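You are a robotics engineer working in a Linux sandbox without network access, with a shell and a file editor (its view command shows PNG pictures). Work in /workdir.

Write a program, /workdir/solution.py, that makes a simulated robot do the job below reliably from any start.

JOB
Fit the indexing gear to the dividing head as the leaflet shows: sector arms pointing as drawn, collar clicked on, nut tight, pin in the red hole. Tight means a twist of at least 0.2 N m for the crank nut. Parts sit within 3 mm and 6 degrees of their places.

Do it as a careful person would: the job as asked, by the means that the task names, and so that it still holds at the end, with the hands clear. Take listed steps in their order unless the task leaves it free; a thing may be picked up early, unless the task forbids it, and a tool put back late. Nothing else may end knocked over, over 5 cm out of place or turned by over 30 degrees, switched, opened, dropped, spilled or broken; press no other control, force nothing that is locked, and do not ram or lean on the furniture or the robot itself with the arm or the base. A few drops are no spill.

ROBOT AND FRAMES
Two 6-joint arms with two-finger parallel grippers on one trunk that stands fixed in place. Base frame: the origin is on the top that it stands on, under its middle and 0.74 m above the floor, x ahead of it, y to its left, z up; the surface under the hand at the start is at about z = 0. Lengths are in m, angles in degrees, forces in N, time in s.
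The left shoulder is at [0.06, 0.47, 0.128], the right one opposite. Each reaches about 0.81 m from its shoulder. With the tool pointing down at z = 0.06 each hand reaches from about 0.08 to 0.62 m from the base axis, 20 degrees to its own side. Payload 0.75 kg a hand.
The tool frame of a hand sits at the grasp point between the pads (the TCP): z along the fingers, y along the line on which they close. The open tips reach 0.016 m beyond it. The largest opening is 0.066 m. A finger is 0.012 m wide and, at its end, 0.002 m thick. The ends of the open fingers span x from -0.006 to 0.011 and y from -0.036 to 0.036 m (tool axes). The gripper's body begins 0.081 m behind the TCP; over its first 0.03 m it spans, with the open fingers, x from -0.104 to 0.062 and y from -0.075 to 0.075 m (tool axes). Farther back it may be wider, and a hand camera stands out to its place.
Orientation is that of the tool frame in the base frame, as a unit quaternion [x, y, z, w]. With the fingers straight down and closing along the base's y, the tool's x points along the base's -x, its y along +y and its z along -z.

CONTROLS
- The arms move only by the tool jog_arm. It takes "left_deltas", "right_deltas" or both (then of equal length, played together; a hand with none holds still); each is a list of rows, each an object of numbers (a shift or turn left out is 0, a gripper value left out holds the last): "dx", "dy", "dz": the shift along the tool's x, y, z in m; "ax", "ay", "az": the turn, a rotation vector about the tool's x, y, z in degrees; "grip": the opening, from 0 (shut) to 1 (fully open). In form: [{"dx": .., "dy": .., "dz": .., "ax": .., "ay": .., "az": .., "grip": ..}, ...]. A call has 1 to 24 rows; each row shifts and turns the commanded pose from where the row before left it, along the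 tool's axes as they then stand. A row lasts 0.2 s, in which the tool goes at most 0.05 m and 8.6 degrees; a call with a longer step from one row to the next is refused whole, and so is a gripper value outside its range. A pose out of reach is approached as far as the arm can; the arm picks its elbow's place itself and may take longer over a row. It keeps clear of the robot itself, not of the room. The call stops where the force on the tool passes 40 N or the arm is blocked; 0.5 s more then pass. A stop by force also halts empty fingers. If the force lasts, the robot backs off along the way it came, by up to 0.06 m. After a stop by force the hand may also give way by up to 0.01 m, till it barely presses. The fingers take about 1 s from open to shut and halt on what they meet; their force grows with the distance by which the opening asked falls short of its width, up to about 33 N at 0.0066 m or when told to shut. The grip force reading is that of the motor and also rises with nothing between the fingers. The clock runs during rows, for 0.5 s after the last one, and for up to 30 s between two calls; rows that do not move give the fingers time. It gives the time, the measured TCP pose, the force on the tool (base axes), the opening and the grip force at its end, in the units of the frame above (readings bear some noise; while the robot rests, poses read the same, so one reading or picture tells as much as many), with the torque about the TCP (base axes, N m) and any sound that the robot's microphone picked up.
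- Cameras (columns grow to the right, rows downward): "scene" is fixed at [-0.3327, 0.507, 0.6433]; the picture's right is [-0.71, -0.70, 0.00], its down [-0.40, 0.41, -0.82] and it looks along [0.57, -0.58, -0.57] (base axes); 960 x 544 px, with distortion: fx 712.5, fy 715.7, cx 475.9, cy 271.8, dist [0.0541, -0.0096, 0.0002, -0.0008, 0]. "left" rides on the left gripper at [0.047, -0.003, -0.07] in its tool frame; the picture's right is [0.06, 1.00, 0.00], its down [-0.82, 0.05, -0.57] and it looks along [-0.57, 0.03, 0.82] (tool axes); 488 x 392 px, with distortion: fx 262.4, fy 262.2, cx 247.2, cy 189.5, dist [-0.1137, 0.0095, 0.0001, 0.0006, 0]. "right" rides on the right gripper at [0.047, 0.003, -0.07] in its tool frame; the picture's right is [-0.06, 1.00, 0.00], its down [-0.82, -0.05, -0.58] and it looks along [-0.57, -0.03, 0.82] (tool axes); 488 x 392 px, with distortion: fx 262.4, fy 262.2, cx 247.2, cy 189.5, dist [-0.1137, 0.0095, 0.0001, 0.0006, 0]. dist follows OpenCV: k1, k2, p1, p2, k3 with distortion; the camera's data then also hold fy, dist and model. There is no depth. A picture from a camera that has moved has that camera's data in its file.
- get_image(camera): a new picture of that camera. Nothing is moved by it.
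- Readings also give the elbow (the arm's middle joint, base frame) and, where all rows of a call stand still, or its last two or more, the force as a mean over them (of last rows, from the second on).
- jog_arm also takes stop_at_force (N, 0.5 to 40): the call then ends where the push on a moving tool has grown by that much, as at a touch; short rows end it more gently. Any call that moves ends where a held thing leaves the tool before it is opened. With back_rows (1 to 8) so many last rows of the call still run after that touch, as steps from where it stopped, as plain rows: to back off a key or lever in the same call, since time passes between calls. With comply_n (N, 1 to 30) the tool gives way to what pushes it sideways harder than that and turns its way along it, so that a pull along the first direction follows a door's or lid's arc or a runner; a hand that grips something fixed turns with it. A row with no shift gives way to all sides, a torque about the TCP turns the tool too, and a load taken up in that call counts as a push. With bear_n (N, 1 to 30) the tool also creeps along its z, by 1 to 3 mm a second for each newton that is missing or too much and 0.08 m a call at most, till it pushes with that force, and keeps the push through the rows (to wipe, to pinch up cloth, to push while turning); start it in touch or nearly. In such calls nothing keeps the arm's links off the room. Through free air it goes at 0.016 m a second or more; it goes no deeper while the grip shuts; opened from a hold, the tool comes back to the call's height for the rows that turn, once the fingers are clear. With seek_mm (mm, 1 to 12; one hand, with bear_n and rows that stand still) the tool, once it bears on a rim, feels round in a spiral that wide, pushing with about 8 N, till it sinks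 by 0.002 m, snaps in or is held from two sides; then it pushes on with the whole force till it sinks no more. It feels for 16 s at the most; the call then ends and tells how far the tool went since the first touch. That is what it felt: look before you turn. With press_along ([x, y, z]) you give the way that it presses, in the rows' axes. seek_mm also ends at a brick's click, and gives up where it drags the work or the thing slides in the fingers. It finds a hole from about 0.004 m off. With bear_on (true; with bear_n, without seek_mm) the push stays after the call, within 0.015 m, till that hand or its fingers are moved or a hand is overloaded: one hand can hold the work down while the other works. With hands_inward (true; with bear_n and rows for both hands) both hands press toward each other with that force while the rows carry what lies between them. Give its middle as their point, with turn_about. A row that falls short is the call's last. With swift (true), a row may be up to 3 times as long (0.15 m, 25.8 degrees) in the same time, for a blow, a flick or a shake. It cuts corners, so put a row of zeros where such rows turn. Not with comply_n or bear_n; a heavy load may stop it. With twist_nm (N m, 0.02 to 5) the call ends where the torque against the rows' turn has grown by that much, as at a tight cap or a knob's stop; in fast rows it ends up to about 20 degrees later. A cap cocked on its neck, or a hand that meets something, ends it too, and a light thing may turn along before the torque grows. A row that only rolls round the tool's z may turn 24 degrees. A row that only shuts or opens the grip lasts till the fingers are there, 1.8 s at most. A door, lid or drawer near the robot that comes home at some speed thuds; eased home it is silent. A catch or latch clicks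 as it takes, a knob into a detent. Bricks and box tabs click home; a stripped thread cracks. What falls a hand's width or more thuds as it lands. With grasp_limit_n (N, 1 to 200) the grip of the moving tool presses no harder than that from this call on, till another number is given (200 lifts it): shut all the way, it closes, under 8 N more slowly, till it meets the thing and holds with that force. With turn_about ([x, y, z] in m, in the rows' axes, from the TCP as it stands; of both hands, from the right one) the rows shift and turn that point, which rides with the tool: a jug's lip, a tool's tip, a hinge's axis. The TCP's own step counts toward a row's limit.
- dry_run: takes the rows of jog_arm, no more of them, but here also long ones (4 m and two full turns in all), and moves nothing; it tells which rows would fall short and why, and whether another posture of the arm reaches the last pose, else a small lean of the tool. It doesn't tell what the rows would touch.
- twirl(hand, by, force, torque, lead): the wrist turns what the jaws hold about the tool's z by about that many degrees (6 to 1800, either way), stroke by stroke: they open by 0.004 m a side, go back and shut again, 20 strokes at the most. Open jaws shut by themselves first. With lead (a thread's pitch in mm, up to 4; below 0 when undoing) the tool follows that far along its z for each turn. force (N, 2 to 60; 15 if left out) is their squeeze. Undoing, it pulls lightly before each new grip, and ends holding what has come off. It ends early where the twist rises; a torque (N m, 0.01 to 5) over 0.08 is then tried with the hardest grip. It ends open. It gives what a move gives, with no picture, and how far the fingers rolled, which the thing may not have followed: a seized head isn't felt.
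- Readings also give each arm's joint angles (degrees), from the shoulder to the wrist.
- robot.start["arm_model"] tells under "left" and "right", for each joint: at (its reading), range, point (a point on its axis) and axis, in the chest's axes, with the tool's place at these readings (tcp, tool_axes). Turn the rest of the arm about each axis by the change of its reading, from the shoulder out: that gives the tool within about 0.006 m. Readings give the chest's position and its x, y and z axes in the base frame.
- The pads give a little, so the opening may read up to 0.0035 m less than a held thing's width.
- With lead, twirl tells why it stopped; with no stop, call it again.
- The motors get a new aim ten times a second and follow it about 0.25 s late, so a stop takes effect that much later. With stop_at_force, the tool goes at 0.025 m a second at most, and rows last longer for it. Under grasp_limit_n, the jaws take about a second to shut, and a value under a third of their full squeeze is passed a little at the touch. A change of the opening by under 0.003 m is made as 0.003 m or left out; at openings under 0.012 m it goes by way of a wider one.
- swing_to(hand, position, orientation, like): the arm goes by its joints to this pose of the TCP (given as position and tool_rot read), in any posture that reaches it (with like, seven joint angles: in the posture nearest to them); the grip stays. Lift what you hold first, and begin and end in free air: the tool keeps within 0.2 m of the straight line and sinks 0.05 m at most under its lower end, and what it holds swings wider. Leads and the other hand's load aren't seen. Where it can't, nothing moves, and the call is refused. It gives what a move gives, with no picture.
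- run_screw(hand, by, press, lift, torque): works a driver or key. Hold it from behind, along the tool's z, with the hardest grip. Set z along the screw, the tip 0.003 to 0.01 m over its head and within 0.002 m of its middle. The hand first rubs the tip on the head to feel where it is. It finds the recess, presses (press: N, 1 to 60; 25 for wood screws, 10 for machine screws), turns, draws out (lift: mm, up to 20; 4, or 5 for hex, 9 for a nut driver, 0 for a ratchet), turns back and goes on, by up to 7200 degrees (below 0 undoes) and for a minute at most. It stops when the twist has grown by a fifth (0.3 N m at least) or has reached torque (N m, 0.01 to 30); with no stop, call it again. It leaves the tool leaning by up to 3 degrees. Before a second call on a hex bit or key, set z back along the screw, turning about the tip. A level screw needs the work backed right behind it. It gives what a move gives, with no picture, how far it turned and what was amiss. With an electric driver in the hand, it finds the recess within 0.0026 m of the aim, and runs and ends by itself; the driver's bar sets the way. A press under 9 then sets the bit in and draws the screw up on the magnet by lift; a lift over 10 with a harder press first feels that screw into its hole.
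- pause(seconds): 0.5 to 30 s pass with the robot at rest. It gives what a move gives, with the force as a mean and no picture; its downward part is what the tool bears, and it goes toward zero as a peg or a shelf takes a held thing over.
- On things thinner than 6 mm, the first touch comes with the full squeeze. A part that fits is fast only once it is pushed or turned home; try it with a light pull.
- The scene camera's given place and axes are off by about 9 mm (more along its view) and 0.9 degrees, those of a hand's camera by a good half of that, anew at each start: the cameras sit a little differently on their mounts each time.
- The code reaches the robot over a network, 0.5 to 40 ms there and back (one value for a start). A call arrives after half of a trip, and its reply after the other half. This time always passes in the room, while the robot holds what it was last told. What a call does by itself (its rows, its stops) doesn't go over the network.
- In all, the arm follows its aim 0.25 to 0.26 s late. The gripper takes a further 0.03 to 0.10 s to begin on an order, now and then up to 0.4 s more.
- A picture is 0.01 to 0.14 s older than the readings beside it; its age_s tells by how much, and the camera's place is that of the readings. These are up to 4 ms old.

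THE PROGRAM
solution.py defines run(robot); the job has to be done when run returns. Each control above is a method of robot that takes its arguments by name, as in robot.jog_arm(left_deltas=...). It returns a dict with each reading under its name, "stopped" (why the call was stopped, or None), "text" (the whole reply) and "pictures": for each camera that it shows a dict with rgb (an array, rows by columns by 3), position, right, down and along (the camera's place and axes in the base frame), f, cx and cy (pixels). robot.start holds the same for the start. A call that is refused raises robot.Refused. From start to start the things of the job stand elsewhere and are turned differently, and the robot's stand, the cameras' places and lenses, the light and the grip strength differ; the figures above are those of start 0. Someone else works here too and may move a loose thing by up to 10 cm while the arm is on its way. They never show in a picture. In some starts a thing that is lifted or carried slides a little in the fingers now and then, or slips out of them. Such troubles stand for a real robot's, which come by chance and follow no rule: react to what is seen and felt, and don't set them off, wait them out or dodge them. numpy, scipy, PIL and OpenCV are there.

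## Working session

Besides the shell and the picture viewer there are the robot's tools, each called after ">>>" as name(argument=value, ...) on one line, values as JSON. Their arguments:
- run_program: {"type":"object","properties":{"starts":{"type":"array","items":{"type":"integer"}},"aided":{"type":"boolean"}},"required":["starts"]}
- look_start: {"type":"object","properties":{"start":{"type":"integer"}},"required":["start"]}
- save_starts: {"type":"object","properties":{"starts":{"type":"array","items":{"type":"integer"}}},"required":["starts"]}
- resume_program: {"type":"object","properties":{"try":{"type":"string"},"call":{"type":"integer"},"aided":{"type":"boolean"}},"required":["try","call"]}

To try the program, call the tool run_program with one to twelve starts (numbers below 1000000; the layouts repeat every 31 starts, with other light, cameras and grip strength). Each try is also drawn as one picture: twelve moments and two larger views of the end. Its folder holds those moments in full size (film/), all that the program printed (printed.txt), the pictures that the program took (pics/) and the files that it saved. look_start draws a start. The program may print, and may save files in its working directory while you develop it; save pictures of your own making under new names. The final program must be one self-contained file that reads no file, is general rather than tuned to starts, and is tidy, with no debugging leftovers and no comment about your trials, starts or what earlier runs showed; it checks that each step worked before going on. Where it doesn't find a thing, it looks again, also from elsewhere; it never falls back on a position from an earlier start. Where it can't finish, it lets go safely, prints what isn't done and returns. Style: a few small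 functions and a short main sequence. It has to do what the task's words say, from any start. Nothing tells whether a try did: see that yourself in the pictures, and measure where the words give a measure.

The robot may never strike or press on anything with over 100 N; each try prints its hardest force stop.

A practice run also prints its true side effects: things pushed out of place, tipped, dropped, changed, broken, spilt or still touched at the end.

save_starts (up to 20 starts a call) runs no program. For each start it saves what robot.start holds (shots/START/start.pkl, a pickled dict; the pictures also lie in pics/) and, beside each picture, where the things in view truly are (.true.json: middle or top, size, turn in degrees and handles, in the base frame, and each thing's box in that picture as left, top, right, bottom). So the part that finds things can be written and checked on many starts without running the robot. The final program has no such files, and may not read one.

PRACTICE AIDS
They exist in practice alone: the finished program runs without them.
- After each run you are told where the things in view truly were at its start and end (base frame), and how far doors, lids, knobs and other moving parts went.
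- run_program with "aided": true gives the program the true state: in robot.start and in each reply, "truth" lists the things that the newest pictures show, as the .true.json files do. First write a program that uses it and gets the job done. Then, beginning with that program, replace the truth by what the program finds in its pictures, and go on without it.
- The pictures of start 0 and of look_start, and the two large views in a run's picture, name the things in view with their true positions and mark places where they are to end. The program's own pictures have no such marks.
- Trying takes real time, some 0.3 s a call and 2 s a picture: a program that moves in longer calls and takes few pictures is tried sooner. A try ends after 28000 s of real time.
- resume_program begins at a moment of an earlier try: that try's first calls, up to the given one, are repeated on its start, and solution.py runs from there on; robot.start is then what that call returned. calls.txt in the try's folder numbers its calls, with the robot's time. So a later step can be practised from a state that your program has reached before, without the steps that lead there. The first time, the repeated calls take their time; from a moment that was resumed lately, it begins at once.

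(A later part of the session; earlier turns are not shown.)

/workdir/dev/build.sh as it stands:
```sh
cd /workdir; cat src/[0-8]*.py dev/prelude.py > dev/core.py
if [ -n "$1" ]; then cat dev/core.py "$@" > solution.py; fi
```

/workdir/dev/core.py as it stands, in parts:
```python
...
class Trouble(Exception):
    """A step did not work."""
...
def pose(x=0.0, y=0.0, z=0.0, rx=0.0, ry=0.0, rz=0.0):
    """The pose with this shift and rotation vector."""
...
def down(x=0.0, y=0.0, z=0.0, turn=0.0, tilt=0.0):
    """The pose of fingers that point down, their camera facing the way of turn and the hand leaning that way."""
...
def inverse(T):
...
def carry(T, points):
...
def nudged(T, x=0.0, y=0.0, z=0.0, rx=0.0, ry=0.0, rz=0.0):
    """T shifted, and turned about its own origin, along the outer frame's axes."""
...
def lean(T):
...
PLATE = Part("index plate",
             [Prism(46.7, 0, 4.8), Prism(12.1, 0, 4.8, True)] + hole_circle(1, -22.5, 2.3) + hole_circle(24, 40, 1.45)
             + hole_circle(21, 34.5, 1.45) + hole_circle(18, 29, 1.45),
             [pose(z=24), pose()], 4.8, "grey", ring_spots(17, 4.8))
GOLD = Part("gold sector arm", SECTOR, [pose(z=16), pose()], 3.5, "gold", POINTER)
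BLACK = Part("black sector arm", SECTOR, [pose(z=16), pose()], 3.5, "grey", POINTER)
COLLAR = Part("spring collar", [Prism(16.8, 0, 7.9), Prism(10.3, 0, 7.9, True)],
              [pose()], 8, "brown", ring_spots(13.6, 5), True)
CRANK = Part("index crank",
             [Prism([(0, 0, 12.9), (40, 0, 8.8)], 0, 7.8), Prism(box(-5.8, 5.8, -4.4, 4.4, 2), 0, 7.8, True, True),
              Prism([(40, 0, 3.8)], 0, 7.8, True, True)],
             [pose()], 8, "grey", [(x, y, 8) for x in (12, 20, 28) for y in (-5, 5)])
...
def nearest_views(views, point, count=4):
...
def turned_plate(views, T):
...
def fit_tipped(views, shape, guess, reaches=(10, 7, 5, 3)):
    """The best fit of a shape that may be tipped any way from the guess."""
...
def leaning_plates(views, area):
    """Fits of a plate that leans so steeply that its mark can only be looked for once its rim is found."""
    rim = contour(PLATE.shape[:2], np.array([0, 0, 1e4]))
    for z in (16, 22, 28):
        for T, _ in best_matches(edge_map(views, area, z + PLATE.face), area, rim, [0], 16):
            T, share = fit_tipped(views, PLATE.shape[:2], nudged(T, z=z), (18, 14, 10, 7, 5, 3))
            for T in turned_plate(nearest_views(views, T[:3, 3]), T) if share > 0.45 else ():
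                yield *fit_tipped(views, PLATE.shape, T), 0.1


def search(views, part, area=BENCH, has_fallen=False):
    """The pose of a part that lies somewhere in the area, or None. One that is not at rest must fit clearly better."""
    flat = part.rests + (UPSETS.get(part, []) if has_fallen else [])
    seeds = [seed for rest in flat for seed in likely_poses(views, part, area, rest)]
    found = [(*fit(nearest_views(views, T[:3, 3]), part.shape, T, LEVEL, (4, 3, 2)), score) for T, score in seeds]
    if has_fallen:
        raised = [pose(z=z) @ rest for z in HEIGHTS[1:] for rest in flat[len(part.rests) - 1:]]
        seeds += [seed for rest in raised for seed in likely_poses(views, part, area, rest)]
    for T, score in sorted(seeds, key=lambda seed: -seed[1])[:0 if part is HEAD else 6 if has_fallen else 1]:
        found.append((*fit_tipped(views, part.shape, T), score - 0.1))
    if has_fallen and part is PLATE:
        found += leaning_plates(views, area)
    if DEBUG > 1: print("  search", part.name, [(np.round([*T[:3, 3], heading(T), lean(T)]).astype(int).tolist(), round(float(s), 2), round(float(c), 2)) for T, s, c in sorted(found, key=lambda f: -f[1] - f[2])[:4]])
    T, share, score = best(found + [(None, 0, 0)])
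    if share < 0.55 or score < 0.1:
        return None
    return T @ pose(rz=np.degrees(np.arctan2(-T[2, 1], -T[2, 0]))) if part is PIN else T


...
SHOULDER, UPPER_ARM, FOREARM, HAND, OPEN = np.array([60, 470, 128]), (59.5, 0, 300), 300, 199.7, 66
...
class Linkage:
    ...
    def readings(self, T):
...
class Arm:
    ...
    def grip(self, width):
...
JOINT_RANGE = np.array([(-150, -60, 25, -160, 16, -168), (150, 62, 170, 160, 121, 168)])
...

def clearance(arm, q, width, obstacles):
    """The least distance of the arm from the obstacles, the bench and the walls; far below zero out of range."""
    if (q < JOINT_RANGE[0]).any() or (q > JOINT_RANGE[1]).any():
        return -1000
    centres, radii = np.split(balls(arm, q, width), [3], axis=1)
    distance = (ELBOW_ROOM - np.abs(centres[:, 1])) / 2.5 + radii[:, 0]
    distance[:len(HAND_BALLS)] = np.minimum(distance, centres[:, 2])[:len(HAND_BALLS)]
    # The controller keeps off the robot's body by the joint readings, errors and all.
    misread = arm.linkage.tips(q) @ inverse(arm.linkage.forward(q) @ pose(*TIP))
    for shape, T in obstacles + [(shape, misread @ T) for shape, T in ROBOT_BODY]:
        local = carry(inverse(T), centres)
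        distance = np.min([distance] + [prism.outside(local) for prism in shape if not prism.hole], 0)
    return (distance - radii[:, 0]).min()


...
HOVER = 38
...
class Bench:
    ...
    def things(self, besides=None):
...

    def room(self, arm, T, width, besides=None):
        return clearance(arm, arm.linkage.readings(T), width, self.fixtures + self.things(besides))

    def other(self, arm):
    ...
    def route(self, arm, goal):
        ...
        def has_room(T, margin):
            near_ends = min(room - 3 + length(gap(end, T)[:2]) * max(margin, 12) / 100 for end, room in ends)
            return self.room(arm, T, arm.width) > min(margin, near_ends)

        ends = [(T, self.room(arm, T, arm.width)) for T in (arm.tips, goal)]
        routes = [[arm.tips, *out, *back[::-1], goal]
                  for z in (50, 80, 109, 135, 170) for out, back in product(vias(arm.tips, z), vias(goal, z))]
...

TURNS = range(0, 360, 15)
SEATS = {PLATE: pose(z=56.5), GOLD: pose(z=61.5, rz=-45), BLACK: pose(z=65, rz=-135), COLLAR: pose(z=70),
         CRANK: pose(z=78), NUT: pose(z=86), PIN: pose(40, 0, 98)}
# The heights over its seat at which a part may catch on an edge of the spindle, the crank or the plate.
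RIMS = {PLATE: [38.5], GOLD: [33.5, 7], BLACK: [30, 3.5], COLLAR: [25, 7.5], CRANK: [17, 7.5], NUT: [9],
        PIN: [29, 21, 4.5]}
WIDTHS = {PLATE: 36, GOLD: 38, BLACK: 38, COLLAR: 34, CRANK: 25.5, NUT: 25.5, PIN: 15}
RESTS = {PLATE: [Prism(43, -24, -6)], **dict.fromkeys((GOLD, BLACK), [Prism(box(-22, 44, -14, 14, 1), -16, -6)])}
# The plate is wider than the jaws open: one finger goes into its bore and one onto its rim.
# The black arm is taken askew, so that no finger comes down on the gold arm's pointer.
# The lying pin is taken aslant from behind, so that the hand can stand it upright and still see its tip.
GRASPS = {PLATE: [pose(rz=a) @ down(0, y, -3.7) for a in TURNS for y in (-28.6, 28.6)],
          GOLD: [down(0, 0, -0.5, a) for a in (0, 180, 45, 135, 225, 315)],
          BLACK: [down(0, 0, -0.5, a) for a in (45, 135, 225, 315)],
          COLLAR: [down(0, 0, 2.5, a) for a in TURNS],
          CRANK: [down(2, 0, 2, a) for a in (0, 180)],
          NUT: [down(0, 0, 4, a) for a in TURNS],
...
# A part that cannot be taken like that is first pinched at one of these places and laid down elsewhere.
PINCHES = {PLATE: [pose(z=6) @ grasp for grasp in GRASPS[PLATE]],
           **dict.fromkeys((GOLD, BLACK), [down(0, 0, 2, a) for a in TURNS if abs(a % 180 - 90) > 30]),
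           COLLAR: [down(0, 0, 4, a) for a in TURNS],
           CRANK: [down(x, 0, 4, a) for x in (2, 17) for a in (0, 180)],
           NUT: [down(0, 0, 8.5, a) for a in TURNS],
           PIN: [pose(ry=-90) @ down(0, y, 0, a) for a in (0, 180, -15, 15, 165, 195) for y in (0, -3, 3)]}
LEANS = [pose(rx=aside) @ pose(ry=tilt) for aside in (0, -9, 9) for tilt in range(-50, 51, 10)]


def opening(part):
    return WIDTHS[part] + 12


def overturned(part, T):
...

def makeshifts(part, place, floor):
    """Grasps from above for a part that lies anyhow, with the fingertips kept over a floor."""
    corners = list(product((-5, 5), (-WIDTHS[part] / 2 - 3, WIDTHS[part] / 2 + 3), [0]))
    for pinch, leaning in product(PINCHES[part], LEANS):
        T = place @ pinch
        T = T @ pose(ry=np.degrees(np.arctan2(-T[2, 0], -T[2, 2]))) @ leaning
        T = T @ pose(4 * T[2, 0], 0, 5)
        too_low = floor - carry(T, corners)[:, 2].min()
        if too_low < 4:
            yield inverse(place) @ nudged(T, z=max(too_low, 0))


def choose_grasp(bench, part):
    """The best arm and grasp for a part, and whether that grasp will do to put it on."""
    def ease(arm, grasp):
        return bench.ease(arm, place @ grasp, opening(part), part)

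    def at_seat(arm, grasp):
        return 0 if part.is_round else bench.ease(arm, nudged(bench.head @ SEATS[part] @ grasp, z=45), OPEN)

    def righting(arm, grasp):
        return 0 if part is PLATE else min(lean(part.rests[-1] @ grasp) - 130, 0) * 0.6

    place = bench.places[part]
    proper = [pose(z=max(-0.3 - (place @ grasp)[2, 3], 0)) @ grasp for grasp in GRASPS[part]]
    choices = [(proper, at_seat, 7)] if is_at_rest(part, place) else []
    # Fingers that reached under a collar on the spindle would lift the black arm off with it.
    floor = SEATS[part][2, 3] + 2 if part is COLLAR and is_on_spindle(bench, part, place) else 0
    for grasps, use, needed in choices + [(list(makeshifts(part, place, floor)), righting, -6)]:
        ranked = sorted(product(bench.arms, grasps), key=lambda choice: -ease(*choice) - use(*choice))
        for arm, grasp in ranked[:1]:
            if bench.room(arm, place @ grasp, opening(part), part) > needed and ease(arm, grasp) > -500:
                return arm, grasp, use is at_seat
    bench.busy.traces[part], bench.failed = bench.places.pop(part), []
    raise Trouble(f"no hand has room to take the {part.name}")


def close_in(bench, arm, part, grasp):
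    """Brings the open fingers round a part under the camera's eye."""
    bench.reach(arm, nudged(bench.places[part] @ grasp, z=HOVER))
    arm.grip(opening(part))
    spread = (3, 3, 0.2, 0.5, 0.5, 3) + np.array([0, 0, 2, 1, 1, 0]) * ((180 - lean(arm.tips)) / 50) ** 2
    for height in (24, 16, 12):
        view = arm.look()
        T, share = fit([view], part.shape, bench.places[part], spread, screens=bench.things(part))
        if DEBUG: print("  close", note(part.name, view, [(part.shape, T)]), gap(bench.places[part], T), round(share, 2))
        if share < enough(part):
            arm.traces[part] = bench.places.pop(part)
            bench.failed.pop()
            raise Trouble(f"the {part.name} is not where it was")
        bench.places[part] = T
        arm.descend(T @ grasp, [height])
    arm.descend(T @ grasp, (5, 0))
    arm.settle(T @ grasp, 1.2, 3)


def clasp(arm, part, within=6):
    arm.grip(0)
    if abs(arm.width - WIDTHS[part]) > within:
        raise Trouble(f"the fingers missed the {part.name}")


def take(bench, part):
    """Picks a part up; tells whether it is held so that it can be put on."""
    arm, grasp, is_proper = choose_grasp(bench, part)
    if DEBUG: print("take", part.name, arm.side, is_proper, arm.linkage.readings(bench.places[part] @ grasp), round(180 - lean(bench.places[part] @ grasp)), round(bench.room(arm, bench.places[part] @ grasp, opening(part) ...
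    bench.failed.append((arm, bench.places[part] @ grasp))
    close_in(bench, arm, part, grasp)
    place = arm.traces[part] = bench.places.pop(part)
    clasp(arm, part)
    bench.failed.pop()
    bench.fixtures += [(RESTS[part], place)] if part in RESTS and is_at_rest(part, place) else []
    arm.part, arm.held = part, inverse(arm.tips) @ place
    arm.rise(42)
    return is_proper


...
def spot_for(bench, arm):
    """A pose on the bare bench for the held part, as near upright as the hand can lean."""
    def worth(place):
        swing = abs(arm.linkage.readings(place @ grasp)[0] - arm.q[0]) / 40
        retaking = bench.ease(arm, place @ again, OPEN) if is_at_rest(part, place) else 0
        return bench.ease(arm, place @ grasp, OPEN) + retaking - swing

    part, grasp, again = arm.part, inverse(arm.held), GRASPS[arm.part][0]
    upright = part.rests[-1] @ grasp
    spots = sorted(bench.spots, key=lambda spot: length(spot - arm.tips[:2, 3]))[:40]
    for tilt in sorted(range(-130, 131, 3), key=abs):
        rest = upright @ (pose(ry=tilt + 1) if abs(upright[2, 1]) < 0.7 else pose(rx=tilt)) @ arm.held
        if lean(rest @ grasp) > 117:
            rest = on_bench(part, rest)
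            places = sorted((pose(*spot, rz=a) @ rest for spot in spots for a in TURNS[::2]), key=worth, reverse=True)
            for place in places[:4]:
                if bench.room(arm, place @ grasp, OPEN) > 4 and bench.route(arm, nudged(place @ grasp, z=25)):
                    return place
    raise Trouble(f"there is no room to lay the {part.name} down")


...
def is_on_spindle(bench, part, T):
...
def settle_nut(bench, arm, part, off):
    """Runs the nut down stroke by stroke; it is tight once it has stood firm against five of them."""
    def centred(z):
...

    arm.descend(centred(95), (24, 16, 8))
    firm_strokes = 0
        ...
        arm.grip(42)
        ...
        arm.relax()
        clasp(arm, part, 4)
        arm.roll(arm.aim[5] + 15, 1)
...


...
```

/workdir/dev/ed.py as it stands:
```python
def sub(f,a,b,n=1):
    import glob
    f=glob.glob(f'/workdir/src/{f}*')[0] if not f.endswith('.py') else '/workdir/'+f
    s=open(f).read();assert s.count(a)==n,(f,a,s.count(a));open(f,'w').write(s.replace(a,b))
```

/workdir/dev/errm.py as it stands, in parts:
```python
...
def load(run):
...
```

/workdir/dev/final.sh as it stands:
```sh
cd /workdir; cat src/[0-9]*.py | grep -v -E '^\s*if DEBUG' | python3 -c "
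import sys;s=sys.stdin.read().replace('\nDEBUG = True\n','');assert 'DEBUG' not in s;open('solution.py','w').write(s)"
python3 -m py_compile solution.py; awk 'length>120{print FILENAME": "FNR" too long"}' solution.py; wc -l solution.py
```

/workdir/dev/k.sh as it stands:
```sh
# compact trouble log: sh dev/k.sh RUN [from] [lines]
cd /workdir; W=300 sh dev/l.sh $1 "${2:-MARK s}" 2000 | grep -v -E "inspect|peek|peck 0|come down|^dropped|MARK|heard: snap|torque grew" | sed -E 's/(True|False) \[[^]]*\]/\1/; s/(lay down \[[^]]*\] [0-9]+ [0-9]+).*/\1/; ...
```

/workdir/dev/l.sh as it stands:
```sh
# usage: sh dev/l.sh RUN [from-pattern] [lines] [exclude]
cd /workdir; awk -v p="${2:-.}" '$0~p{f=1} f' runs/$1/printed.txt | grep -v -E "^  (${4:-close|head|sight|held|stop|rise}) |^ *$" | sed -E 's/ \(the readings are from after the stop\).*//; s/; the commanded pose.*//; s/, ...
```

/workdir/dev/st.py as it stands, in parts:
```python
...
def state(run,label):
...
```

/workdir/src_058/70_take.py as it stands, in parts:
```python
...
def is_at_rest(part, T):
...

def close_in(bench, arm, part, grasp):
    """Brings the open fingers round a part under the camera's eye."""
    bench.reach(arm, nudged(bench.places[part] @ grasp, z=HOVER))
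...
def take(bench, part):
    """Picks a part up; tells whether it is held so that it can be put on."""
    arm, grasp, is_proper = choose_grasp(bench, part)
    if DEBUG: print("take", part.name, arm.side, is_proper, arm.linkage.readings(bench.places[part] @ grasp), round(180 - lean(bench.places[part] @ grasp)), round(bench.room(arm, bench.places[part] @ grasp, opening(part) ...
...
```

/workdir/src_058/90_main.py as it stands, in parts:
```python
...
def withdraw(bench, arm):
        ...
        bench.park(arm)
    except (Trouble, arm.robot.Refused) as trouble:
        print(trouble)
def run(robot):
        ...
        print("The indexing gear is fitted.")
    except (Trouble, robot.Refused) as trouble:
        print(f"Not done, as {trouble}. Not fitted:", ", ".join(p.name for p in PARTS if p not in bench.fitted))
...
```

```bash
cd /workdir && cat > /tmp/e.py <<'E'
from ed import sub
sub('35','''            for T in turned_plate(nearest_views(views, T[:3, 3]), T) if share > 0.45 else ():
                yield *fit_tipped(views, PLATE.shape, T), 0.1
''','''            if share > 0.45:
                yield from (fit_tipped(views, PLATE.shape, T) for T in turned_plate(nearest_views(views, T[:3, 3]), T))
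''')
sub('35','''        found += leaning_plates(views, area)
''','''        found += [(T, share, 0.1) for T, share in leaning_plates(views, area) if share > 0.72]
''')
sub('55','''def clearance(arm, q, width, obstacles):
    """The least distance of the arm from the obstacles, the bench and the walls; far below zero out of range."""
    if (q < JOINT_RANGE[0]).any() or (q > JOINT_RANGE[1]).any():
        return -1000
''','''def overrun(q):
    """How far the joints would be out of their range."""
    return max(0, *(JOINT_RANGE[0] - q), *(q - JOINT_RANGE[1]))


def clearance(arm, q, width, obstacles):
    """The least distance of the arm from the obstacles, the bench and the walls."""
''')
sub('60','''    def room(self, arm, T, width, besides=None):
        return clearance(arm, arm.linkage.readings(T), width, self.fixtures + self.things(besides))
''','''    def room(self, arm, T, width, besides=None, leeway=0):
        """An arm's clearance at a pose; far below zero if it takes a joint out of range by more than the leeway."""
        q = arm.linkage.readings(T)
        return clearance(arm, q, width, self.fixtures + self.things(besides)) if overrun(q) <= leeway else -1000
''')
sub('60','''            return self.room(arm, T, arm.width) > min(margin, near_ends)

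        ends = [(T, self.room(arm, T, arm.width)) for T in (arm.tips, goal)]
''','''            return self.room(arm, T, arm.width, leeway=leeway) > min(margin, near_ends)

        leeway = 2 * max(overrun(arm.linkage.readings(T)) for T in (arm.tips, goal)) + 1
        ends = [(T, self.room(arm, T, arm.width, leeway=leeway)) for T in (arm.tips, goal)]
''')
sub('70','''TURNS = range(0, 360, 15)
''','''TURNS = range(0, 360, 15)


def by_wall(radius, z):
    """Grasps with one finger in a ring's bore and one on its rim."""
    return [pose(rz=a) @ down(0, y, z) for a in TURNS for y in (-radius, radius)]


''')
sub('70','''# The plate is wider than the jaws open: one finger goes into its bore and one onto its rim.
''','''# The plate is wider than the jaws open.
''')
sub('70','''[pose(rz=a) @ down(0, y, -3.7) for a in TURNS for y in (-28.6, 28.6)],''','''by_wall(28.6, -3.7),''')
sub('70','''[pose(z=6) @ grasp for grasp in GRASPS[PLATE]],''','''by_wall(28.6, 2.3),''')
sub('70','''LEANS = [''','''WALLS = {**dict.fromkeys((GOLD, BLACK), [T for T in by_wall(15.5, 2) if T[0, 3] < 10]), COLLAR: by_wall(13.5, 4)}
LEANS = [''')
sub('70','''def opening(part):
    return WIDTHS[part] + 12
''','''def girth(part, grasp):
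    """The width of a part between the fingers."""
    return 7 if part in WALLS and abs(inverse(grasp)[1, 3]) > 8 else WIDTHS[part]


def opening(part, grasp):
    return girth(part, grasp) + 12
''')
sub('70','''def makeshifts(part, place, floor):
    """Grasps from above for a part that lies anyhow, with the fingertips kept over a floor."""
    corners = list(product((-5, 5), (-WIDTHS[part] / 2 - 3, WIDTHS[part] / 2 + 3), [0]))
    for pinch, leaning in product(PINCHES[part], LEANS):
        T = place @ pinch
''','''def makeshifts(part, place, pinches, floor):
    """Grasps from above for a part that lies anyhow, with the fingertips kept over a floor."""
    for pinch, leaning in product(pinches, LEANS):
        T, half = place @ pinch, girth(part, pinch) / 2 + 3
''')
sub('70','''carry(T, corners)[:, 2].min()
        if too_low''','''carry(T, list(product((-5, 5), (-half, half), [0])))[:, 2].min()
        if too_low''')
sub('70','''def choose_grasp(bench, part):
    """The best arm and grasp for a part, and whether that grasp will do to put it on."""
    def ease(arm, grasp):
        return bench.ease(arm, place @ grasp, opening(part), part)

    def at_seat(arm, grasp):
        return 0 if part.is_round else bench.ease(arm, nudged(bench.head @ SEATS[part] @ grasp, z=45), OPEN)
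''','''def ease_at_seat(bench, arm, part, grasp):
    return 0 if part.is_round else bench.ease(arm, nudged(bench.head @ SEATS[part] @ grasp, z=45), OPEN)


def choose_grasp(bench, part):
    """The best arm and grasp for a part, and whether that grasp will do to put it on."""
    def ease(arm, grasp):
        hover = arm.linkage.readings(nudged(place @ grasp, z=HOVER))
        return bench.ease(arm, place @ grasp, opening(part, grasp), part) - 100 * max(overrun(hover) - 2, 0)

    def at_seat(arm, grasp):
        return ease_at_seat(bench, arm, part, grasp)
''')
sub('70','''    floor = SEATS[part][2, 3] + 2 if part is COLLAR and is_on_spindle(bench, part, place) else 0
    for grasps, use, needed in choices + [(list(makeshifts(part, place, floor)), righting, -6)]:
''','''    floor = (bench.head @ SEATS[part])[2, 3] + 1.5 if part is COLLAR and is_on_spindle(bench, part, place) else 0
    for pinches in (PINCHES[part], WALLS.get(part, [])):
        choices.append((list(makeshifts(part, place, pinches, floor)), righting, -6))
    for grasps, use, needed in choices:
''')
sub('70','''place @ grasp, opening(part), part) > needed''','''place @ grasp, opening(part, grasp), part) > needed''')
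sub('70','''arm.grip(opening(part))''','''arm.grip(opening(part, grasp))''')
sub('70','''def clasp(arm, part, within=6):
    arm.grip(0)
    if abs(arm.width - WIDTHS[part]) > within:''','''def clasp(arm, part, grasp=pose(), within=6):
    arm.grip(0)
    if abs(arm.width - girth(part, grasp)) > within:''')
sub('70','''    clasp(arm, part)
    bench.failed.pop()''','''    clasp(arm, part, grasp)
    bench.failed.pop()''')
sub('70','''bench.places[part] @ grasp, opening(part), part), 1))''','''bench.places[part] @ grasp, opening(part, grasp), part), 1), girth(part, grasp))''')
sub('75','''clasp(arm, part, 4)''','''clasp(arm, part, within=4)''')
sub('70','''    part, grasp, again = arm.part, inverse(arm.held), GRASPS[arm.part][0]
''','''    part, grasp = arm.part, inverse(arm.held)
    again = max(GRASPS[part], key=lambda proper: ease_at_seat(bench, arm, part, proper))
''')
E
./py /tmp/e.py; sh dev/build.sh; cat > /tmp/a.py <<'E'
from st import *
import time
for run,lab,f,part in (('059_start138','1','look050',GOLD),('059_start141','2','look079',BLACK),('059_start139','3',None,COLLAR)):
    b=state(run,lab)
    if f: b.places[part]=pickle.load(open(f'runs/{run}/{f}.pkl','rb'))['place']
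    else: b.places[part]=b.head@SEATS[part]@overturned(part,pose(-0.1, 0.3, -0.1, 0.9, -0.6))
    t=time.time()
    try:
        arm,g,p=choose_grasp(b,part);T=b.places[part]@g
        print(run,b.head[:3,3],arm.side,girth(part,g),T[:3,3],180-lean(T),b.room(arm,T,opening(part,g),part),time.time()-t)
    except Trouble as e: print(run,e)
E
./py /tmp/a.py; sh dev/final.sh
```

```text
059_start138 [185.2  11.4  -0.7] right 7 [262.2 -34.3   5.2] 51.30602887716381 12.200261691640506 2.708930730819702
059_start141 [189.5   9.3  -0.2] left 7 [263.5  44.3   0.9] 10.000014306030295 13.002138023203333 1.740572214126587
059_start139 [187.    9.4  -2.8] left 34 [182.1  10.   72.8] 50.005994105722095 5.401085055682103 0.7812042236328125
1495 solution.py
```

```bash
cd /workdir && cat > /tmp/e.py <<'E'
from ed import sub
sub('70','''WALLS = {**dict.fromkeys((GOLD, BLACK), [T for T in by_wall(15.5, 2) if T[0, 3] < 10]), COLLAR: by_wall(13.5, 4)}
''','''# The pinches, and the widths there, for a part that lies close against something.
TIGHT_PINCHES = {**dict.fromkeys((GOLD, BLACK), ([T for T in by_wall(15.5, 2) if T[0, 3] < 10], 7)),
                 COLLAR: (by_wall(13.5, 4), 7),
                 CRANK: ([down(18, 0, 4, a) for a in (90, 270)], 62)}
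''')
sub('70','''def girth(part, grasp):
    """The width of a part between the fingers."""
    return 7 if part in WALLS and abs(inverse(grasp)[1, 3]) > 8 else WIDTHS[part]


def opening(part, grasp):
    return girth(part, grasp) + 12
''','''def opening(width):
    return min(width + 12, OPEN)
''')
sub('70','''def makeshifts(part, place, pinches, floor):
    """Grasps from above for a part that lies anyhow, with the fingertips kept over a floor."""
    for pinch, leaning in product(pinches, LEANS):
        T, half = place @ pinch, girth(part, pinch) / 2 + 3
''','''def makeshifts(place, pinches, width, floor):
    """Grasps from above for a part that lies anyhow, with the fingertips kept over a floor."""
    corners = list(product((-5, 5), (-width / 2 - 3, width / 2 + 3), [0]))
    for pinch, leaning in product(pinches, LEANS):
        T = place @ pinch
''')
sub('70','''carry(T, list(product((-5, 5), (-half, half), [0])))[:, 2].min()''','''carry(T, corners)[:, 2].min()''')
s=open('/workdir/src/70_take.py').read()
a=s.index('def choose_grasp');b=s.index('def close_in')
s=s[:a]+'''def choose_grasp(bench, part):
    """The best arm and grasp for a part, its width there, and whether that grasp will do to put it on."""
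    def ease(arm, grasp):
        hover = arm.linkage.readings(nudged(place @ grasp, z=HOVER))
        return bench.ease(arm, place @ grasp, opening(width), part) - 100 * max(overrun(hover) - 2, 0)

    def at_seat(arm, grasp):
        return ease_at_seat(bench, arm, part, grasp)

    def righting(arm, grasp):
        return 0 if part is PLATE else min(lean(part.rests[-1] @ grasp) - 130, 0) * 0.6

    place = bench.places[part]
    proper = [pose(z=max(-0.3 - (place @ grasp)[2, 3], 0)) @ grasp for grasp in GRASPS[part]]
    choices = [(proper, WIDTHS[part], at_seat, 7)] if is_at_rest(part, place) else []
    # Fingers that reached under a collar on the spindle would lift the black arm off with it.
    floor = (bench.head @ SEATS[part])[2, 3] + 1.5 if part is COLLAR and is_on_spindle(bench, part, place) else 0
    for pinches, width in (PINCHES[part], WIDTHS[part]), TIGHT_PINCHES.get(part, ([], 0)):
        choices.append((makeshifts(place, pinches, width, floor), width, righting, -6))
    for grasps, width, use, needed in choices:
        ranked = sorted(product(bench.arms, grasps), key=lambda choice: -ease(*choice) - use(*choice))
        for arm, grasp in ranked[:1]:
            if bench.room(arm, place @ grasp, opening(width), part) > needed and ease(arm, grasp) > -500:
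                return arm, grasp, width, use is at_seat
    bench.busy.traces[part], bench.failed = bench.places.pop(part), []
    raise Trouble(f"no hand has room to take the {part.name}")


'''+s[b:]
open('/workdir/src/70_take.py','w').write(s)
sub('70','def close_in(bench, arm, part, grasp):','def close_in(bench, arm, part, grasp, width):')
sub('70','arm.grip(opening(part, grasp))','arm.grip(opening(width))')
sub('70','''def clasp(arm, part, grasp=pose(), within=6):
    arm.grip(0)
    if abs(arm.width - girth(part, grasp)) > within:''','''def clasp(arm, part, width, within=6):
    arm.grip(0)
    if abs(arm.width - width) > within:''')
sub('70','arm, grasp, is_proper = choose_grasp','arm, grasp, width, is_proper = choose_grasp')
sub('70','opening(part, grasp), part), 1), girth(part, grasp))','opening(width), part), 1), width)')
sub('70','close_in(bench, arm, part, grasp)\n','close_in(bench, arm, part, grasp, width)\n')
sub('70','clasp(arm, part, grasp)\n','clasp(arm, part, width)\n')
sub('75','clasp(arm, part, within=4)','clasp(arm, part, WIDTHS[part], 4)')
sub('75','    clasp(arm, part)\n','    clasp(arm, part, WIDTHS[part])\n')
sub('90','except (Trouble, robot.Refused) as trouble:','except Exception as trouble:')
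sub('90','except (Trouble, arm.robot.Refused) as trouble:','except Exception as trouble:')
E
./py /tmp/e.py; sh dev/build.sh; cat > /tmp/a.py <<'E'
from st import *
import time,glob
for run,lab,f,part in (('059_start138','1','look050',GOLD),('059_start141','2','look079',BLACK),('059_start139','3',None,COLLAR),('051_start66','4',sorted(glob.glob('runs/051_start66/look*'))[-1][-11:-4],CRANK)):
    b=state(run,lab)
    if f: b.places[part]=pickle.load(open(f'runs/{run}/{f}.pkl','rb'))['place']
    else: b.places[part]=b.head@SEATS[part]@overturned(part,pose(-0.1, 0.3, -0.1, 0.9, -0.6))
    t=time.time()
    try:
        arm,g,w,p=choose_grasp(b,part);T=b.places[part]@g
        print(run,b.head[:3,3],arm.side,w,T[:3,3],180-lean(T),b.room(arm,T,opening(w),part),time.time()-t)
    except Trouble as e: print(run,e)
E
./py /tmp/a.py; sh dev/final.sh; sh dev/build.sh dev/drop2.py dev/m1.py
```

```text
059_start138 [185.2  11.4  -0.7] right 7 [262.2 -34.3   5.2] 51.30602887716381 12.200261691640506 2.5100109577178955
059_start141 [189.5   9.3  -0.2] left 7 [263.5  44.3   0.9] 10.000014306030295 13.002138023203333 1.5870928764343262
059_start139 [187.    9.4  -2.8] left 34 [182.1  10.   72.8] 50.005994105722095 5.401085055682103 0.666938066482544
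051_start66 [191.8  13.1  -0.6] left 62 [135.6  24.7   0.9] 10.000002888614688 1.4824937817774817 0.23720216751098633
1494 solution.py
```

>>> run_program(starts=[135,136,138,139,140,141,142,143], aided=true)

```text
start 135: the program ran to its end; ended at 1311 s after 727 calls; force stops 0; side effects: dv keeper on the floor; picture: runs/060_start135/film.png
truly, at the start (base frame, m): index plate middle [0.155, 0.264, 0.027], turned -25.0 degrees; gold sector arm middle [0.202, -0.126, 0.022], turned -77.0 degrees; black sector arm middle [0.22, -0.204, 0.022], turned -77.0 degrees; index crank middle [0.05, -0.178, 0.004], turned 102.0 degrees; index pin middle [0.149, -0.074, 0.008], turned -66.0 degrees; spring collar middle [0.085, 0.071, 0.004], turned -82.0 degrees; crank nut middle [0.213, 0.135, 0.007], turned 7.0 degrees; leaflet middle [0.487, 0.027, 0.133], turned -87.0 degrees; arm rest middle [0.211, -0.162, 0.008], turned -77.0 degrees; disc rest middle [0.155, 0.264, 0.012], turned -60.0 degrees; pin block middle [0.11, -0.3, 0.015], turned -90.0 degrees
truly, at the end (base frame, m): index plate middle [0.19, 0.01, 0.059], turned -91.0 degrees; gold sector arm middle [0.18, 0.001, 0.067], turned -136.0 degrees; black sector arm middle [0.18, 0.02, 0.071], turned 135.0 degrees; index crank middle [0.049, -0.179, 0.004], turned 103.0 degrees; index pin middle [0.149, -0.074, 0.008], turned -66.0 degrees; crank nut middle [0.213, 0.135, 0.007], turned 7.0 degrees; arm rest middle [0.211, -0.163, 0.008], turned -76.0 degrees; pin block middle [0.11, -0.3, 0.015], turned -90.0 degrees; disc rest middle [0.155, 0.264, 0.012], turned -60.0 degrees; leaflet middle [0.487, 0.027, 0.133], turned -87.0 degrees
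                                                                                                                                                                                                                                                                                                                                                                                                                                                                                                                                                                                                                                                                                                                                                                                                                                                                                                                                                                                                                                                                                                                                                                                                                                                                                                                                                                                                                                                                                                                                                                                                                                                                                                                                                                                                                                                                                                                                                                                                                                                                                                                                                                                                                                                                                                                                                                                                                                                                                                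                                                  
Trouble('the spring collar could not be put on')

start 136: the program ran to its end; ended at 2298 s after 1253 calls; force stops 0; side effects: none; picture: runs/060_start136/film.png
truly, at the start (base frame, m): index plate middle [0.29, 0.143, 0.027], turned -56.0 degrees; gold sector arm middle [0.322, -0.224, 0.022], turned -94.0 degrees; black sector arm middle [0.316, -0.304, 0.022], turned -94.0 degrees; index crank middle [0.104, -0.194, 0.004], turned 132.0 degrees; index pin middle [0.208, -0.331, 0.008], turned 16.0 degrees; spring collar middle [0.006, 0.121, 0.004], turned 134.0 degrees; crank nut middle [0.161, 0.342, 0.007], turned -172.0 degrees; leaflet middle [0.501, 0.012, 0.133], turned -87.0 degrees; disc rest middle [0.29, 0.143, 0.012], turned -91.0 degrees; arm rest middle [0.319, -0.261, 0.008], turned -94.0 degrees; pin block middle [0.11, -0.3, 0.015], turned -90.0 degrees
truly, at the end (base frame, m): index plate middle [0.19, 0.01, 0.059], turned -91.0 degrees; gold sector arm middle [0.18, 0.001, 0.067], turned -137.0 degrees; black sector arm middle [0.18, 0.02, 0.071], turned 135.0 degrees; index crank middle [0.19, -0.008, 0.082], turned -90.0 degrees; index pin middle [0.19, -0.03, 0.083], turned -46.0 degrees; spring collar middle [0.19, 0.01, 0.074], turned 101.0 degrees; crank nut middle [0.19, 0.01, 0.093], turned 79.0 degrees; arm rest middle [0.32, -0.263, 0.008], turned -93.0 degrees; pin block middle [0.11, -0.3, 0.015], turned -90.0 degrees; disc rest middle [0.29, 0.143, 0.012], turned -91.0 degrees
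                                                                                                                                                                                                                                                                                                                                                                                                                                                                                                                                                                                                                                                                                                                                                                                                                                                                                                                                                                                                                                                                                                                                                                                                                                                                                                                                                                                                                                                                                                                                                                                                                                                                                                                                                                                                                                                                                                                                                                                                                                                                                                                                                                                                                                                                                                                                                                                                                                                                                                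                                                                                                
OK

start 138: the program ran to its end; ended at 3021 s after 1639 calls; force stops 2, the hardest at 48 N; side effects: none; picture: runs/060_start138/film.png
truly, at the start (base frame, m): index plate middle [0.315, 0.153, 0.027], turned -81.0 degrees; gold sector arm middle [0.266, -0.223, 0.022], turned -70.0 degrees; black sector arm middle [0.293, -0.298, 0.022], turned -70.0 degrees; index crank middle [0.017, -0.306, 0.004], turned -97.0 degrees; index pin middle [0.035, -0.096, 0.008], turned -4.0 degrees; spring collar middle [0.304, 0.02, 0.004], turned 16.0 degrees; crank nut middle [0.183, 0.119, 0.007], turned 95.0 degrees; leaflet middle [0.515, 0.118, 0.133], turned -90.0 degrees; disc rest middle [0.315, 0.153, 0.012], turned -116.0 degrees; arm rest middle [0.278, -0.257, 0.008], turned -70.0 degrees; pin block middle [0.11, -0.3, 0.015], turned -90.0 degrees
truly, at the end (base frame, m): index plate middle [0.19, 0.01, 0.059], turned -91.0 degrees; gold sector arm middle [0.18, 0.001, 0.067], turned -136.0 degrees; black sector arm middle [0.181, 0.02, 0.071], turned 135.0 degrees; index crank middle [0.19, -0.008, 0.082], turned -91.0 degrees; index pin middle [0.189, -0.03, 0.083], turned -167.0 degrees; spring collar middle [0.19, 0.01, 0.074], turned 32.0 degrees; crank nut middle [0.19, 0.01, 0.093], turned 37.0 degrees; arm rest middle [0.28, -0.254, 0.008], turned -70.0 degrees; pin block middle [0.11, -0.3, 0.015], turned -90.0 degrees; disc rest middle [0.315, 0.153, 0.012], turned -115.0 degrees; leaflet middle [0.515, 0.118, 0.133], turned -90.0 degrees
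                                                                                                                                                                                                                                                                                                                                                                                                                                                                                                                                                                                                                                                                                                                                                                                                                                                                                                                                                                                                                                                                                                                                                                                                                                                                                                                                                                                                                                                                                                                                                                                                                                                                                                                                                                                                                                                                                                                                                                                                                                                                                                                                                                                                                                                                                                                                                                                                                                                                                                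                                                                                                
OK

start 139: the program ran to its end; ended at 2830 s after 1516 calls; force stops 0; side effects: none; picture: runs/060_start139/film.png
truly, at the start (base frame, m): index plate middle [0.313, 0.132, 0.027], turned -68.0 degrees; gold sector arm middle [0.187, -0.139, 0.022], turned -126.0 degrees; black sector arm middle [0.14, -0.204, 0.022], turned -126.0 degrees; index crank middle [0.37, -0.043, 0.004], turned -23.0 degrees; index pin middle [0.322, -0.163, 0.008], turned 147.0 degrees; spring collar middle [0.12, 0.141, 0.004], turned 61.0 degrees; crank nut middle [-0.001, 0.249, 0.007], turned -93.0 degrees; disc rest middle [0.313, 0.132, 0.012], turned -103.0 degrees; leaflet middle [0.524, 0.049, 0.133], turned -88.0 degrees; arm rest middle [0.165, -0.168, 0.008], turned -126.0 degrees; pin block middle [0.11, -0.3, 0.015], turned -90.0 degrees
truly, at the end (base frame, m): index plate middle [0.19, 0.01, 0.059], turned -91.0 degrees; gold sector arm middle [0.18, 0.0, 0.067], turned -135.0 degrees; black sector arm middle [0.18, 0.019, 0.071], turned 136.0 degrees; index crank middle [0.19, -0.008, 0.082], turned -90.0 degrees; index pin middle [0.19, -0.03, 0.084], turned -140.0 degrees; spring collar middle [0.19, 0.01, 0.074], turned 124.0 degrees; crank nut middle [0.19, 0.01, 0.093], turned -74.0 degrees; pin block middle [0.111, -0.301, 0.015], turned -90.0 degrees; arm rest middle [0.166, -0.169, 0.008], turned -128.0 degrees; disc rest middle [0.313, 0.132, 0.012], turned -103.0 degrees; leaflet middle [0.524, 0.049, 0.133], turned -88.0 degrees
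                                                                                                                                                                                                                                                                                                                                                                                                                                                                                                                                                                                                                                                                                                                                                                                                                                                                                                                                                                                                                                                                                                                                                                                                                                                                                                                                                                                                                                                                                                                                                                                                                                                                                                                                                                                                                                                                                                                                                                                                                                                                                                                                                                                                                                                                                                                                                                                                                                                                                                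                                                                                                
OK

start 140: the program ran to its end; ended at 1752 s after 948 calls; force stops 0; side effects: dv keeper on the floor; picture: runs/060_start140/film.png
truly, at the start (base frame, m): index plate middle [0.128, 0.213, 0.027], turned -19.0 degrees; gold sector arm middle [0.255, -0.243, 0.022], turned -88.0 degrees; black sector arm middle [0.257, -0.323, 0.022], turned -88.0 degrees; index crank middle [0.362, -0.155, 0.004], turned -179.0 degrees; index pin middle [0.206, -0.121, 0.008], turned -52.0 degrees; spring collar middle [0.291, -0.014, 0.004], turned -124.0 degrees; crank nut middle [0.306, 0.092, 0.007], turned -14.0 degrees; leaflet middle [0.459, 0.099, 0.133], turned -93.0 degrees; arm rest middle [0.256, -0.279, 0.008], turned -88.0 degrees; pin block middle [0.11, -0.3, 0.015], turned -90.0 degrees; disc rest middle [0.128, 0.213, 0.012], turned -54.0 degrees
truly, at the end (base frame, m): index plate middle [0.19, 0.01, 0.059], turned -91.0 degrees; gold sector arm middle [0.18, 0.0, 0.067], turned -134.0 degrees; black sector arm middle [0.181, 0.02, 0.071], turned 136.0 degrees; index crank middle [0.362, -0.155, 0.004], turned -179.0 degrees; index pin middle [0.206, -0.121, 0.008], turned -52.0 degrees; crank nut middle [0.306, 0.092, 0.007], turned -14.0 degrees; arm rest middle [0.256, -0.278, 0.008], turned -88.0 degrees; pin block middle [0.11, -0.3, 0.015], turned -90.0 degrees; disc rest middle [0.128, 0.213, 0.012], turned -54.0 degrees; leaflet middle [0.459, 0.099, 0.133], turned -93.0 degrees
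                                                                                                                                                                                                                                                                                                                                                                                                                                                                                                                                                                                                                                                                                                                                                                                                                                                                                                                                                                                                                                                                                                                                                                                                                                                                                                                                                                                                                                                                                                                                                                                                                                                                                                                                                                                                                                                                                                                                                                                                                                                                                                                                                                                                                                                                                                                                                                                                                                                                                                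                                                  
Trouble('the spring collar could not be put on')

start 141: the program ran to its end; ended at 1560 s after 838 calls; force stops 0; side effects: dv keeper on the floor; picture: runs/060_start141/film.png
truly, at the start (base frame, m): index plate middle [0.207, 0.205, 0.027], turned -34.0 degrees; gold sector arm middle [0.238, -0.224, 0.022], turned -103.0 degrees; black sector arm middle [0.22, -0.302, 0.022], turned -103.0 degrees; index crank middle [0.063, -0.168, 0.004], turned -81.0 degrees; index pin middle [0.073, -0.178, 0.017], turned 85.0 degrees; spring collar middle [0.285, 0.088, 0.004], turned -94.0 degrees; crank nut middle [0.027, 0.241, 0.007], turned -146.0 degrees; arm rest middle [0.229, -0.259, 0.008], turned -103.0 degrees; leaflet middle [0.503, -0.005, 0.133], turned -83.0 degrees; disc rest middle [0.207, 0.205, 0.012], turned -69.0 degrees; pin block middle [0.11, -0.3, 0.015], turned -90.0 degrees
truly, at the end (base frame, m): index plate middle [0.19, 0.01, 0.059], turned -91.0 degrees; gold sector arm middle [0.18, 0.0, 0.067], turned -135.0 degrees; black sector arm middle [0.18, 0.019, 0.071], turned 135.0 degrees; index crank middle [0.063, -0.168, 0.004], turned -81.0 degrees; index pin middle [0.073, -0.178, 0.017], turned 85.0 degrees; crank nut middle [0.027, 0.241, 0.007], turned -146.0 degrees; arm rest middle [0.231, -0.258, 0.008], turned -103.0 degrees; pin block middle [0.11, -0.301, 0.015], turned -89.0 degrees; disc rest middle [0.207, 0.205, 0.012], turned -69.0 degrees; leaflet middle [0.503, -0.005, 0.133], turned -83.0 degrees
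                                                                                                                                                                                                                                                                                                                                                                                                                                                                                                                                                                                                                                                                                                                                                                                                                                                                                                                                                                                                                                                                                                                                                                                                                                                                                                                                                                                                                                                                                                                                                                                                                                                                                                                                                                                                                                                                                                                                                                                                                                                                                                                                                                                                                                                                                                                                                                                                                                                                                                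                                                  
Trouble('the spring collar could not be put on')

start 142: the program ran to its end; ended at 2707 s after 1417 calls; force stops 2, the hardest at 54 N; side effects: none; picture: runs/060_start142/film.png
truly, at the start (base frame, m): index plate middle [0.189, 0.238, 0.027], turned -58.0 degrees; gold sector arm middle [0.275, -0.211, 0.022], turned -110.0 degrees; black sector arm middle [0.248, -0.286, 0.022], turned -110.0 degrees; index crank middle [0.168, -0.162, 0.004], turned -125.0 degrees; index pin middle [0.271, -0.04, 0.008], turned 179.0 degrees; spring collar middle [0.006, -0.159, 0.004], turned 28.0 degrees; crank nut middle [0.058, 0.232, 0.007], turned -56.0 degrees; leaflet middle [0.383, 0.106, 0.133], turned -93.0 degrees; disc rest middle [0.189, 0.238, 0.012], turned -93.0 degrees; arm rest middle [0.263, -0.245, 0.008], turned -110.0 degrees; pin block middle [0.11, -0.3, 0.015], turned -90.0 degrees
truly, at the end (base frame, m): index plate middle [0.19, 0.01, 0.059], turned -91.0 degrees; gold sector arm middle [0.18, 0.0, 0.067], turned -135.0 degrees; black sector arm middle [0.18, 0.02, 0.071], turned 135.0 degrees; index crank middle [0.189, -0.008, 0.082], turned -93.0 degrees; index pin middle [0.188, -0.03, 0.084], turned -161.0 degrees; spring collar middle [0.19, 0.01, 0.074], turned 4.0 degrees; crank nut middle [0.19, 0.01, 0.093], turned -71.0 degrees; arm rest middle [0.265, -0.243, 0.008], turned -109.0 degrees; disc rest middle [0.189, 0.238, 0.012], turned -93.0 degrees; pin block middle [0.11, -0.3, 0.015], turned -90.0 degrees; leaflet middle [0.402, 0.107, 0.133], turned -89.0 degrees
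                                                                                                                                                                                                                                                                                                                                                                                                                                                                                                                                                                                                                                                                                                                                                                                                                                                                                                                                                                                                                                                                                                                                                                                                                                                                                                                                                                                                                                                                                                                                                                                                                                                                                                                                                                                                                                                                                                                                                                                                                                                                                                                                                                                                                                                                                                                                                                                                                                                                                                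                                                                                                
OK

start 143: the program ran to its end; ended at 2251 s after 1244 calls; force stops 0; side effects: none; picture: runs/060_start143/film.png
truly, at the start (base frame, m): index plate middle [0.228, 0.205, 0.027], turned -38.0 degrees; gold sector arm middle [0.274, -0.187, 0.022], turned -56.0 degrees; black sector arm middle [0.319, -0.253, 0.022], turned -56.0 degrees; index crank middle [0.056, 0.148, 0.004], turned 114.0 degrees; index pin middle [0.04, -0.15, 0.008], turned -43.0 degrees; spring collar middle [0.338, 0.083, 0.004], turned 115.0 degrees; crank nut middle [0.058, 0.273, 0.007], turned 131.0 degrees; leaflet middle [0.503, -0.062, 0.133], turned -89.0 degrees; disc rest middle [0.228, 0.205, 0.012], turned -73.0 degrees; arm rest middle [0.295, -0.217, 0.008], turned -56.0 degrees; pin block middle [0.11, -0.3, 0.015], turned -90.0 degrees
truly, at the end (base frame, m): index plate middle [0.19, 0.01, 0.059], turned -90.0 degrees; gold sector arm middle [0.18, 0.0, 0.067], turned -136.0 degrees; black sector arm middle [0.181, 0.02, 0.071], turned 134.0 degrees; index crank middle [0.189, -0.008, 0.082], turned -92.0 degrees; index pin middle [0.189, -0.03, 0.084], turned -115.0 degrees; spring collar middle [0.19, 0.01, 0.074], turned 56.0 degrees; crank nut middle [0.19, 0.01, 0.093], turned -158.0 degrees; arm rest middle [0.295, -0.217, 0.008], turned -56.0 degrees; pin block middle [0.11, -0.3, 0.015], turned -90.0 degrees; disc rest middle [0.228, 0.205, 0.012], turned -73.0 degrees; leaflet middle [0.503, -0.062, 0.133], turned -89.0 degrees
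                                                                                                                                                                                                                                                                                                                                                                                                                                                                                                                                                                                                                                                                                                                                                                                                                                                                                                                                                                                                                                                                                                                                                                                                                                                                                                                                                                                                                                                                                                                                                                                                                                                                                                                                                                                                                                                                                                                                                                                                                                                                                                                                                                                                                                                                                                                                                                                                                                                                                                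                                                                                                
OK
```

```bash
cd /workdir && sh dev/final.sh; for s in 135 140 141; do echo "=== $s"; sh dev/k.sh 060_start$s "MARK 3" 14; done; for s in 138 142; do echo "=== $s"; grep -B4 -A3 "passed its limit" runs/060_start$s/printed.txt | cut -c1-200; done
```

```text
1494 solution.py
=== 135
take collar left True 0 12.5 34
DROP collar [193. 0. 133.]
 [331 jog_arm] heard: thud,thud
 found collar [43] None [([-2.937,-0.747,-0.723],28,90)
the collar was not found
 found collar [46] None [([-2.937,-0.747,-0.723],28,90)
the collar was not found
 found collar [49] None [([-2.937,-0.747,-0.723],28,90)
the collar was not found
 found collar [52] None [([-2.937,-0.747,-0.723],28,90)
the collar was not found
 found collar [55] None [([-2.937,-0.747,-0.723],28,90)
the collar was not found
Traceback (most recent call last):
=== 140
take collar left True 0 12.0 34
DROP collar [184. -2. 120.]
 [554 jog_arm] heard: thud,thud
 found collar [69] None [([0.318,0.63,-0.736],-78,180)
the collar was not found
 found collar [70] None [([0.318,0.63,-0.736],-78,180)
the collar was not found
 found collar [73] None [([0.318,0.63,-0.736],-78,180)
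the collar was not found
 found collar [74] None [([0.318,0.63,-0.736],-78,180)
the collar was not found
 found collar [77] None [([0.318,0.63,-0.736],-78,180)
the collar was not found
Traceback (most recent call last):
=== 141
take collar left True 0 12.3 34
DROP collar [190. -2. 133.]
 [453 jog_arm] heard: thud
 [454 jog_arm] heard: thud,thud
 found collar [63] None [([-1.814,-0.79,-0.723],12,90)
the collar was not found
 found collar [64] None [([-1.814,-0.79,-0.723],12,90)
the collar was not found
 found collar [67] None [([-1.814,-0.79,-0.723],12,90)
the collar was not found
 found collar [68] None [([-1.814,-0.79,-0.723],12,90)
the collar was not found
 found collar [71] None [([-1.814,-0.79,-0.723],12,90)
the collar was not found
=== 138
take index pin right False [ 85.7  21.5 104.3 -18.8  53.7 141.5] 13 -4.1 15
  close 178 [ 0.5 -0.  -0.1  0.1  0.1 -1.1] 0.58
  close 179 [ 0.1 -0.  -0.2  0.1  0.1  0.2] 0.52
  close 180 [ 0.4 -0.  -0.3  0.2  0.1  0.1] 0.57
   [1452 jog_arm] stopped in row 3 (right hand): the force on the tool passed its limit at 48 N (the readings are from after the stop); the commanded pose is now the measured one
  stop [ 86.  20. 105. -19.  54. 143.] [ 85.  22. 105. -18.  53. 141.]
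the right arm was stopped on its way
take index pin right False [ 82.4  18.5 108.8 -10.3  44.4 -46. ] 9 -4.5 15
  close 181 [-0.9  0.2 -0.  -0.   0.1  2.5] 0.67
  close 182 [ 0.2  0.1 -0.1 -0.   0.1 -0.1] 0.59
  close 183 [-0.3 -0.2  0.   0.   0.1  0.2] 0.6
   [1468 jog_arm] stopped in row 3 (right hand): the force on the tool passed its limit at 40 N (the readings are from after the stop); the commanded pose is now the measured one
  stop [ 82.  18. 109. -10.  44. -49.] [ 82.  21. 109. -10.  43. -49.]
the right arm was stopped on its way
take index pin left False [-85.7  44.1  63.1  13.2  70.2 -47.2] 13 -4.4 15
=== 142
take index plate right True [ 18.6  10.6 121.3  -2.   47.9 -37.5] 1 31.5 36
  close 16 [-0.2 -0.2 -0.1  0.2  0.   0. ] 0.86
  close 17 [-0.2 -0.1  0.3 -0.  -0.2 -0.2] 0.75
  close 18 [-0.1  0.1  0.1 -0.  -0.   0. ] 0.73
   [190 jog_arm] stopped in row 1 (right hand): the force on the tool passed its limit at 51 N (the readings are from after the stop); the commanded pose is now the measured one
  stop [ 19.  10. 122.  -2.  48. -37.] [ 19.  12. 122.  -3.  47. -36.]
the fingers missed the index plate
  found index plate [19, 20] ([406.0, -381.0, 3.0], -120, 0) [([0.401, -0.38, 0.003], -119.0, 0, [0.0, 0.005])]
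--
take index plate right True [ 19.9  12.8 118.   -1.7  49.9  -6.8] 0 13.2 36
  close 23 [ 0.1 -0.1  0.3 -0.1 -0.9 -0. ] 0.8
  close 24 [-0.4 -0.3  0.4 -0.  -0.2 -0.1] 0.76
  close 25 [ 0.1 -0.1  0.1 -0.   0.1 -0.1] 0.75
   [233 jog_arm] stopped in row 1 (right hand): the force on the tool passed its limit at 54 N (the readings are from after the stop); the commanded pose is now the measured one
  stop [ 20.  12. 119.  -2.  49.  -7.] [ 20.  14. 119.  -2.  48.  -6.]
the fingers missed the index plate
  found index plate [26, 27] ([405.0, -379.0, 3.0], -119, 0) [([0.4, -0.378, 0.003], -119.0, 0, [0.0, 0.005])]
```

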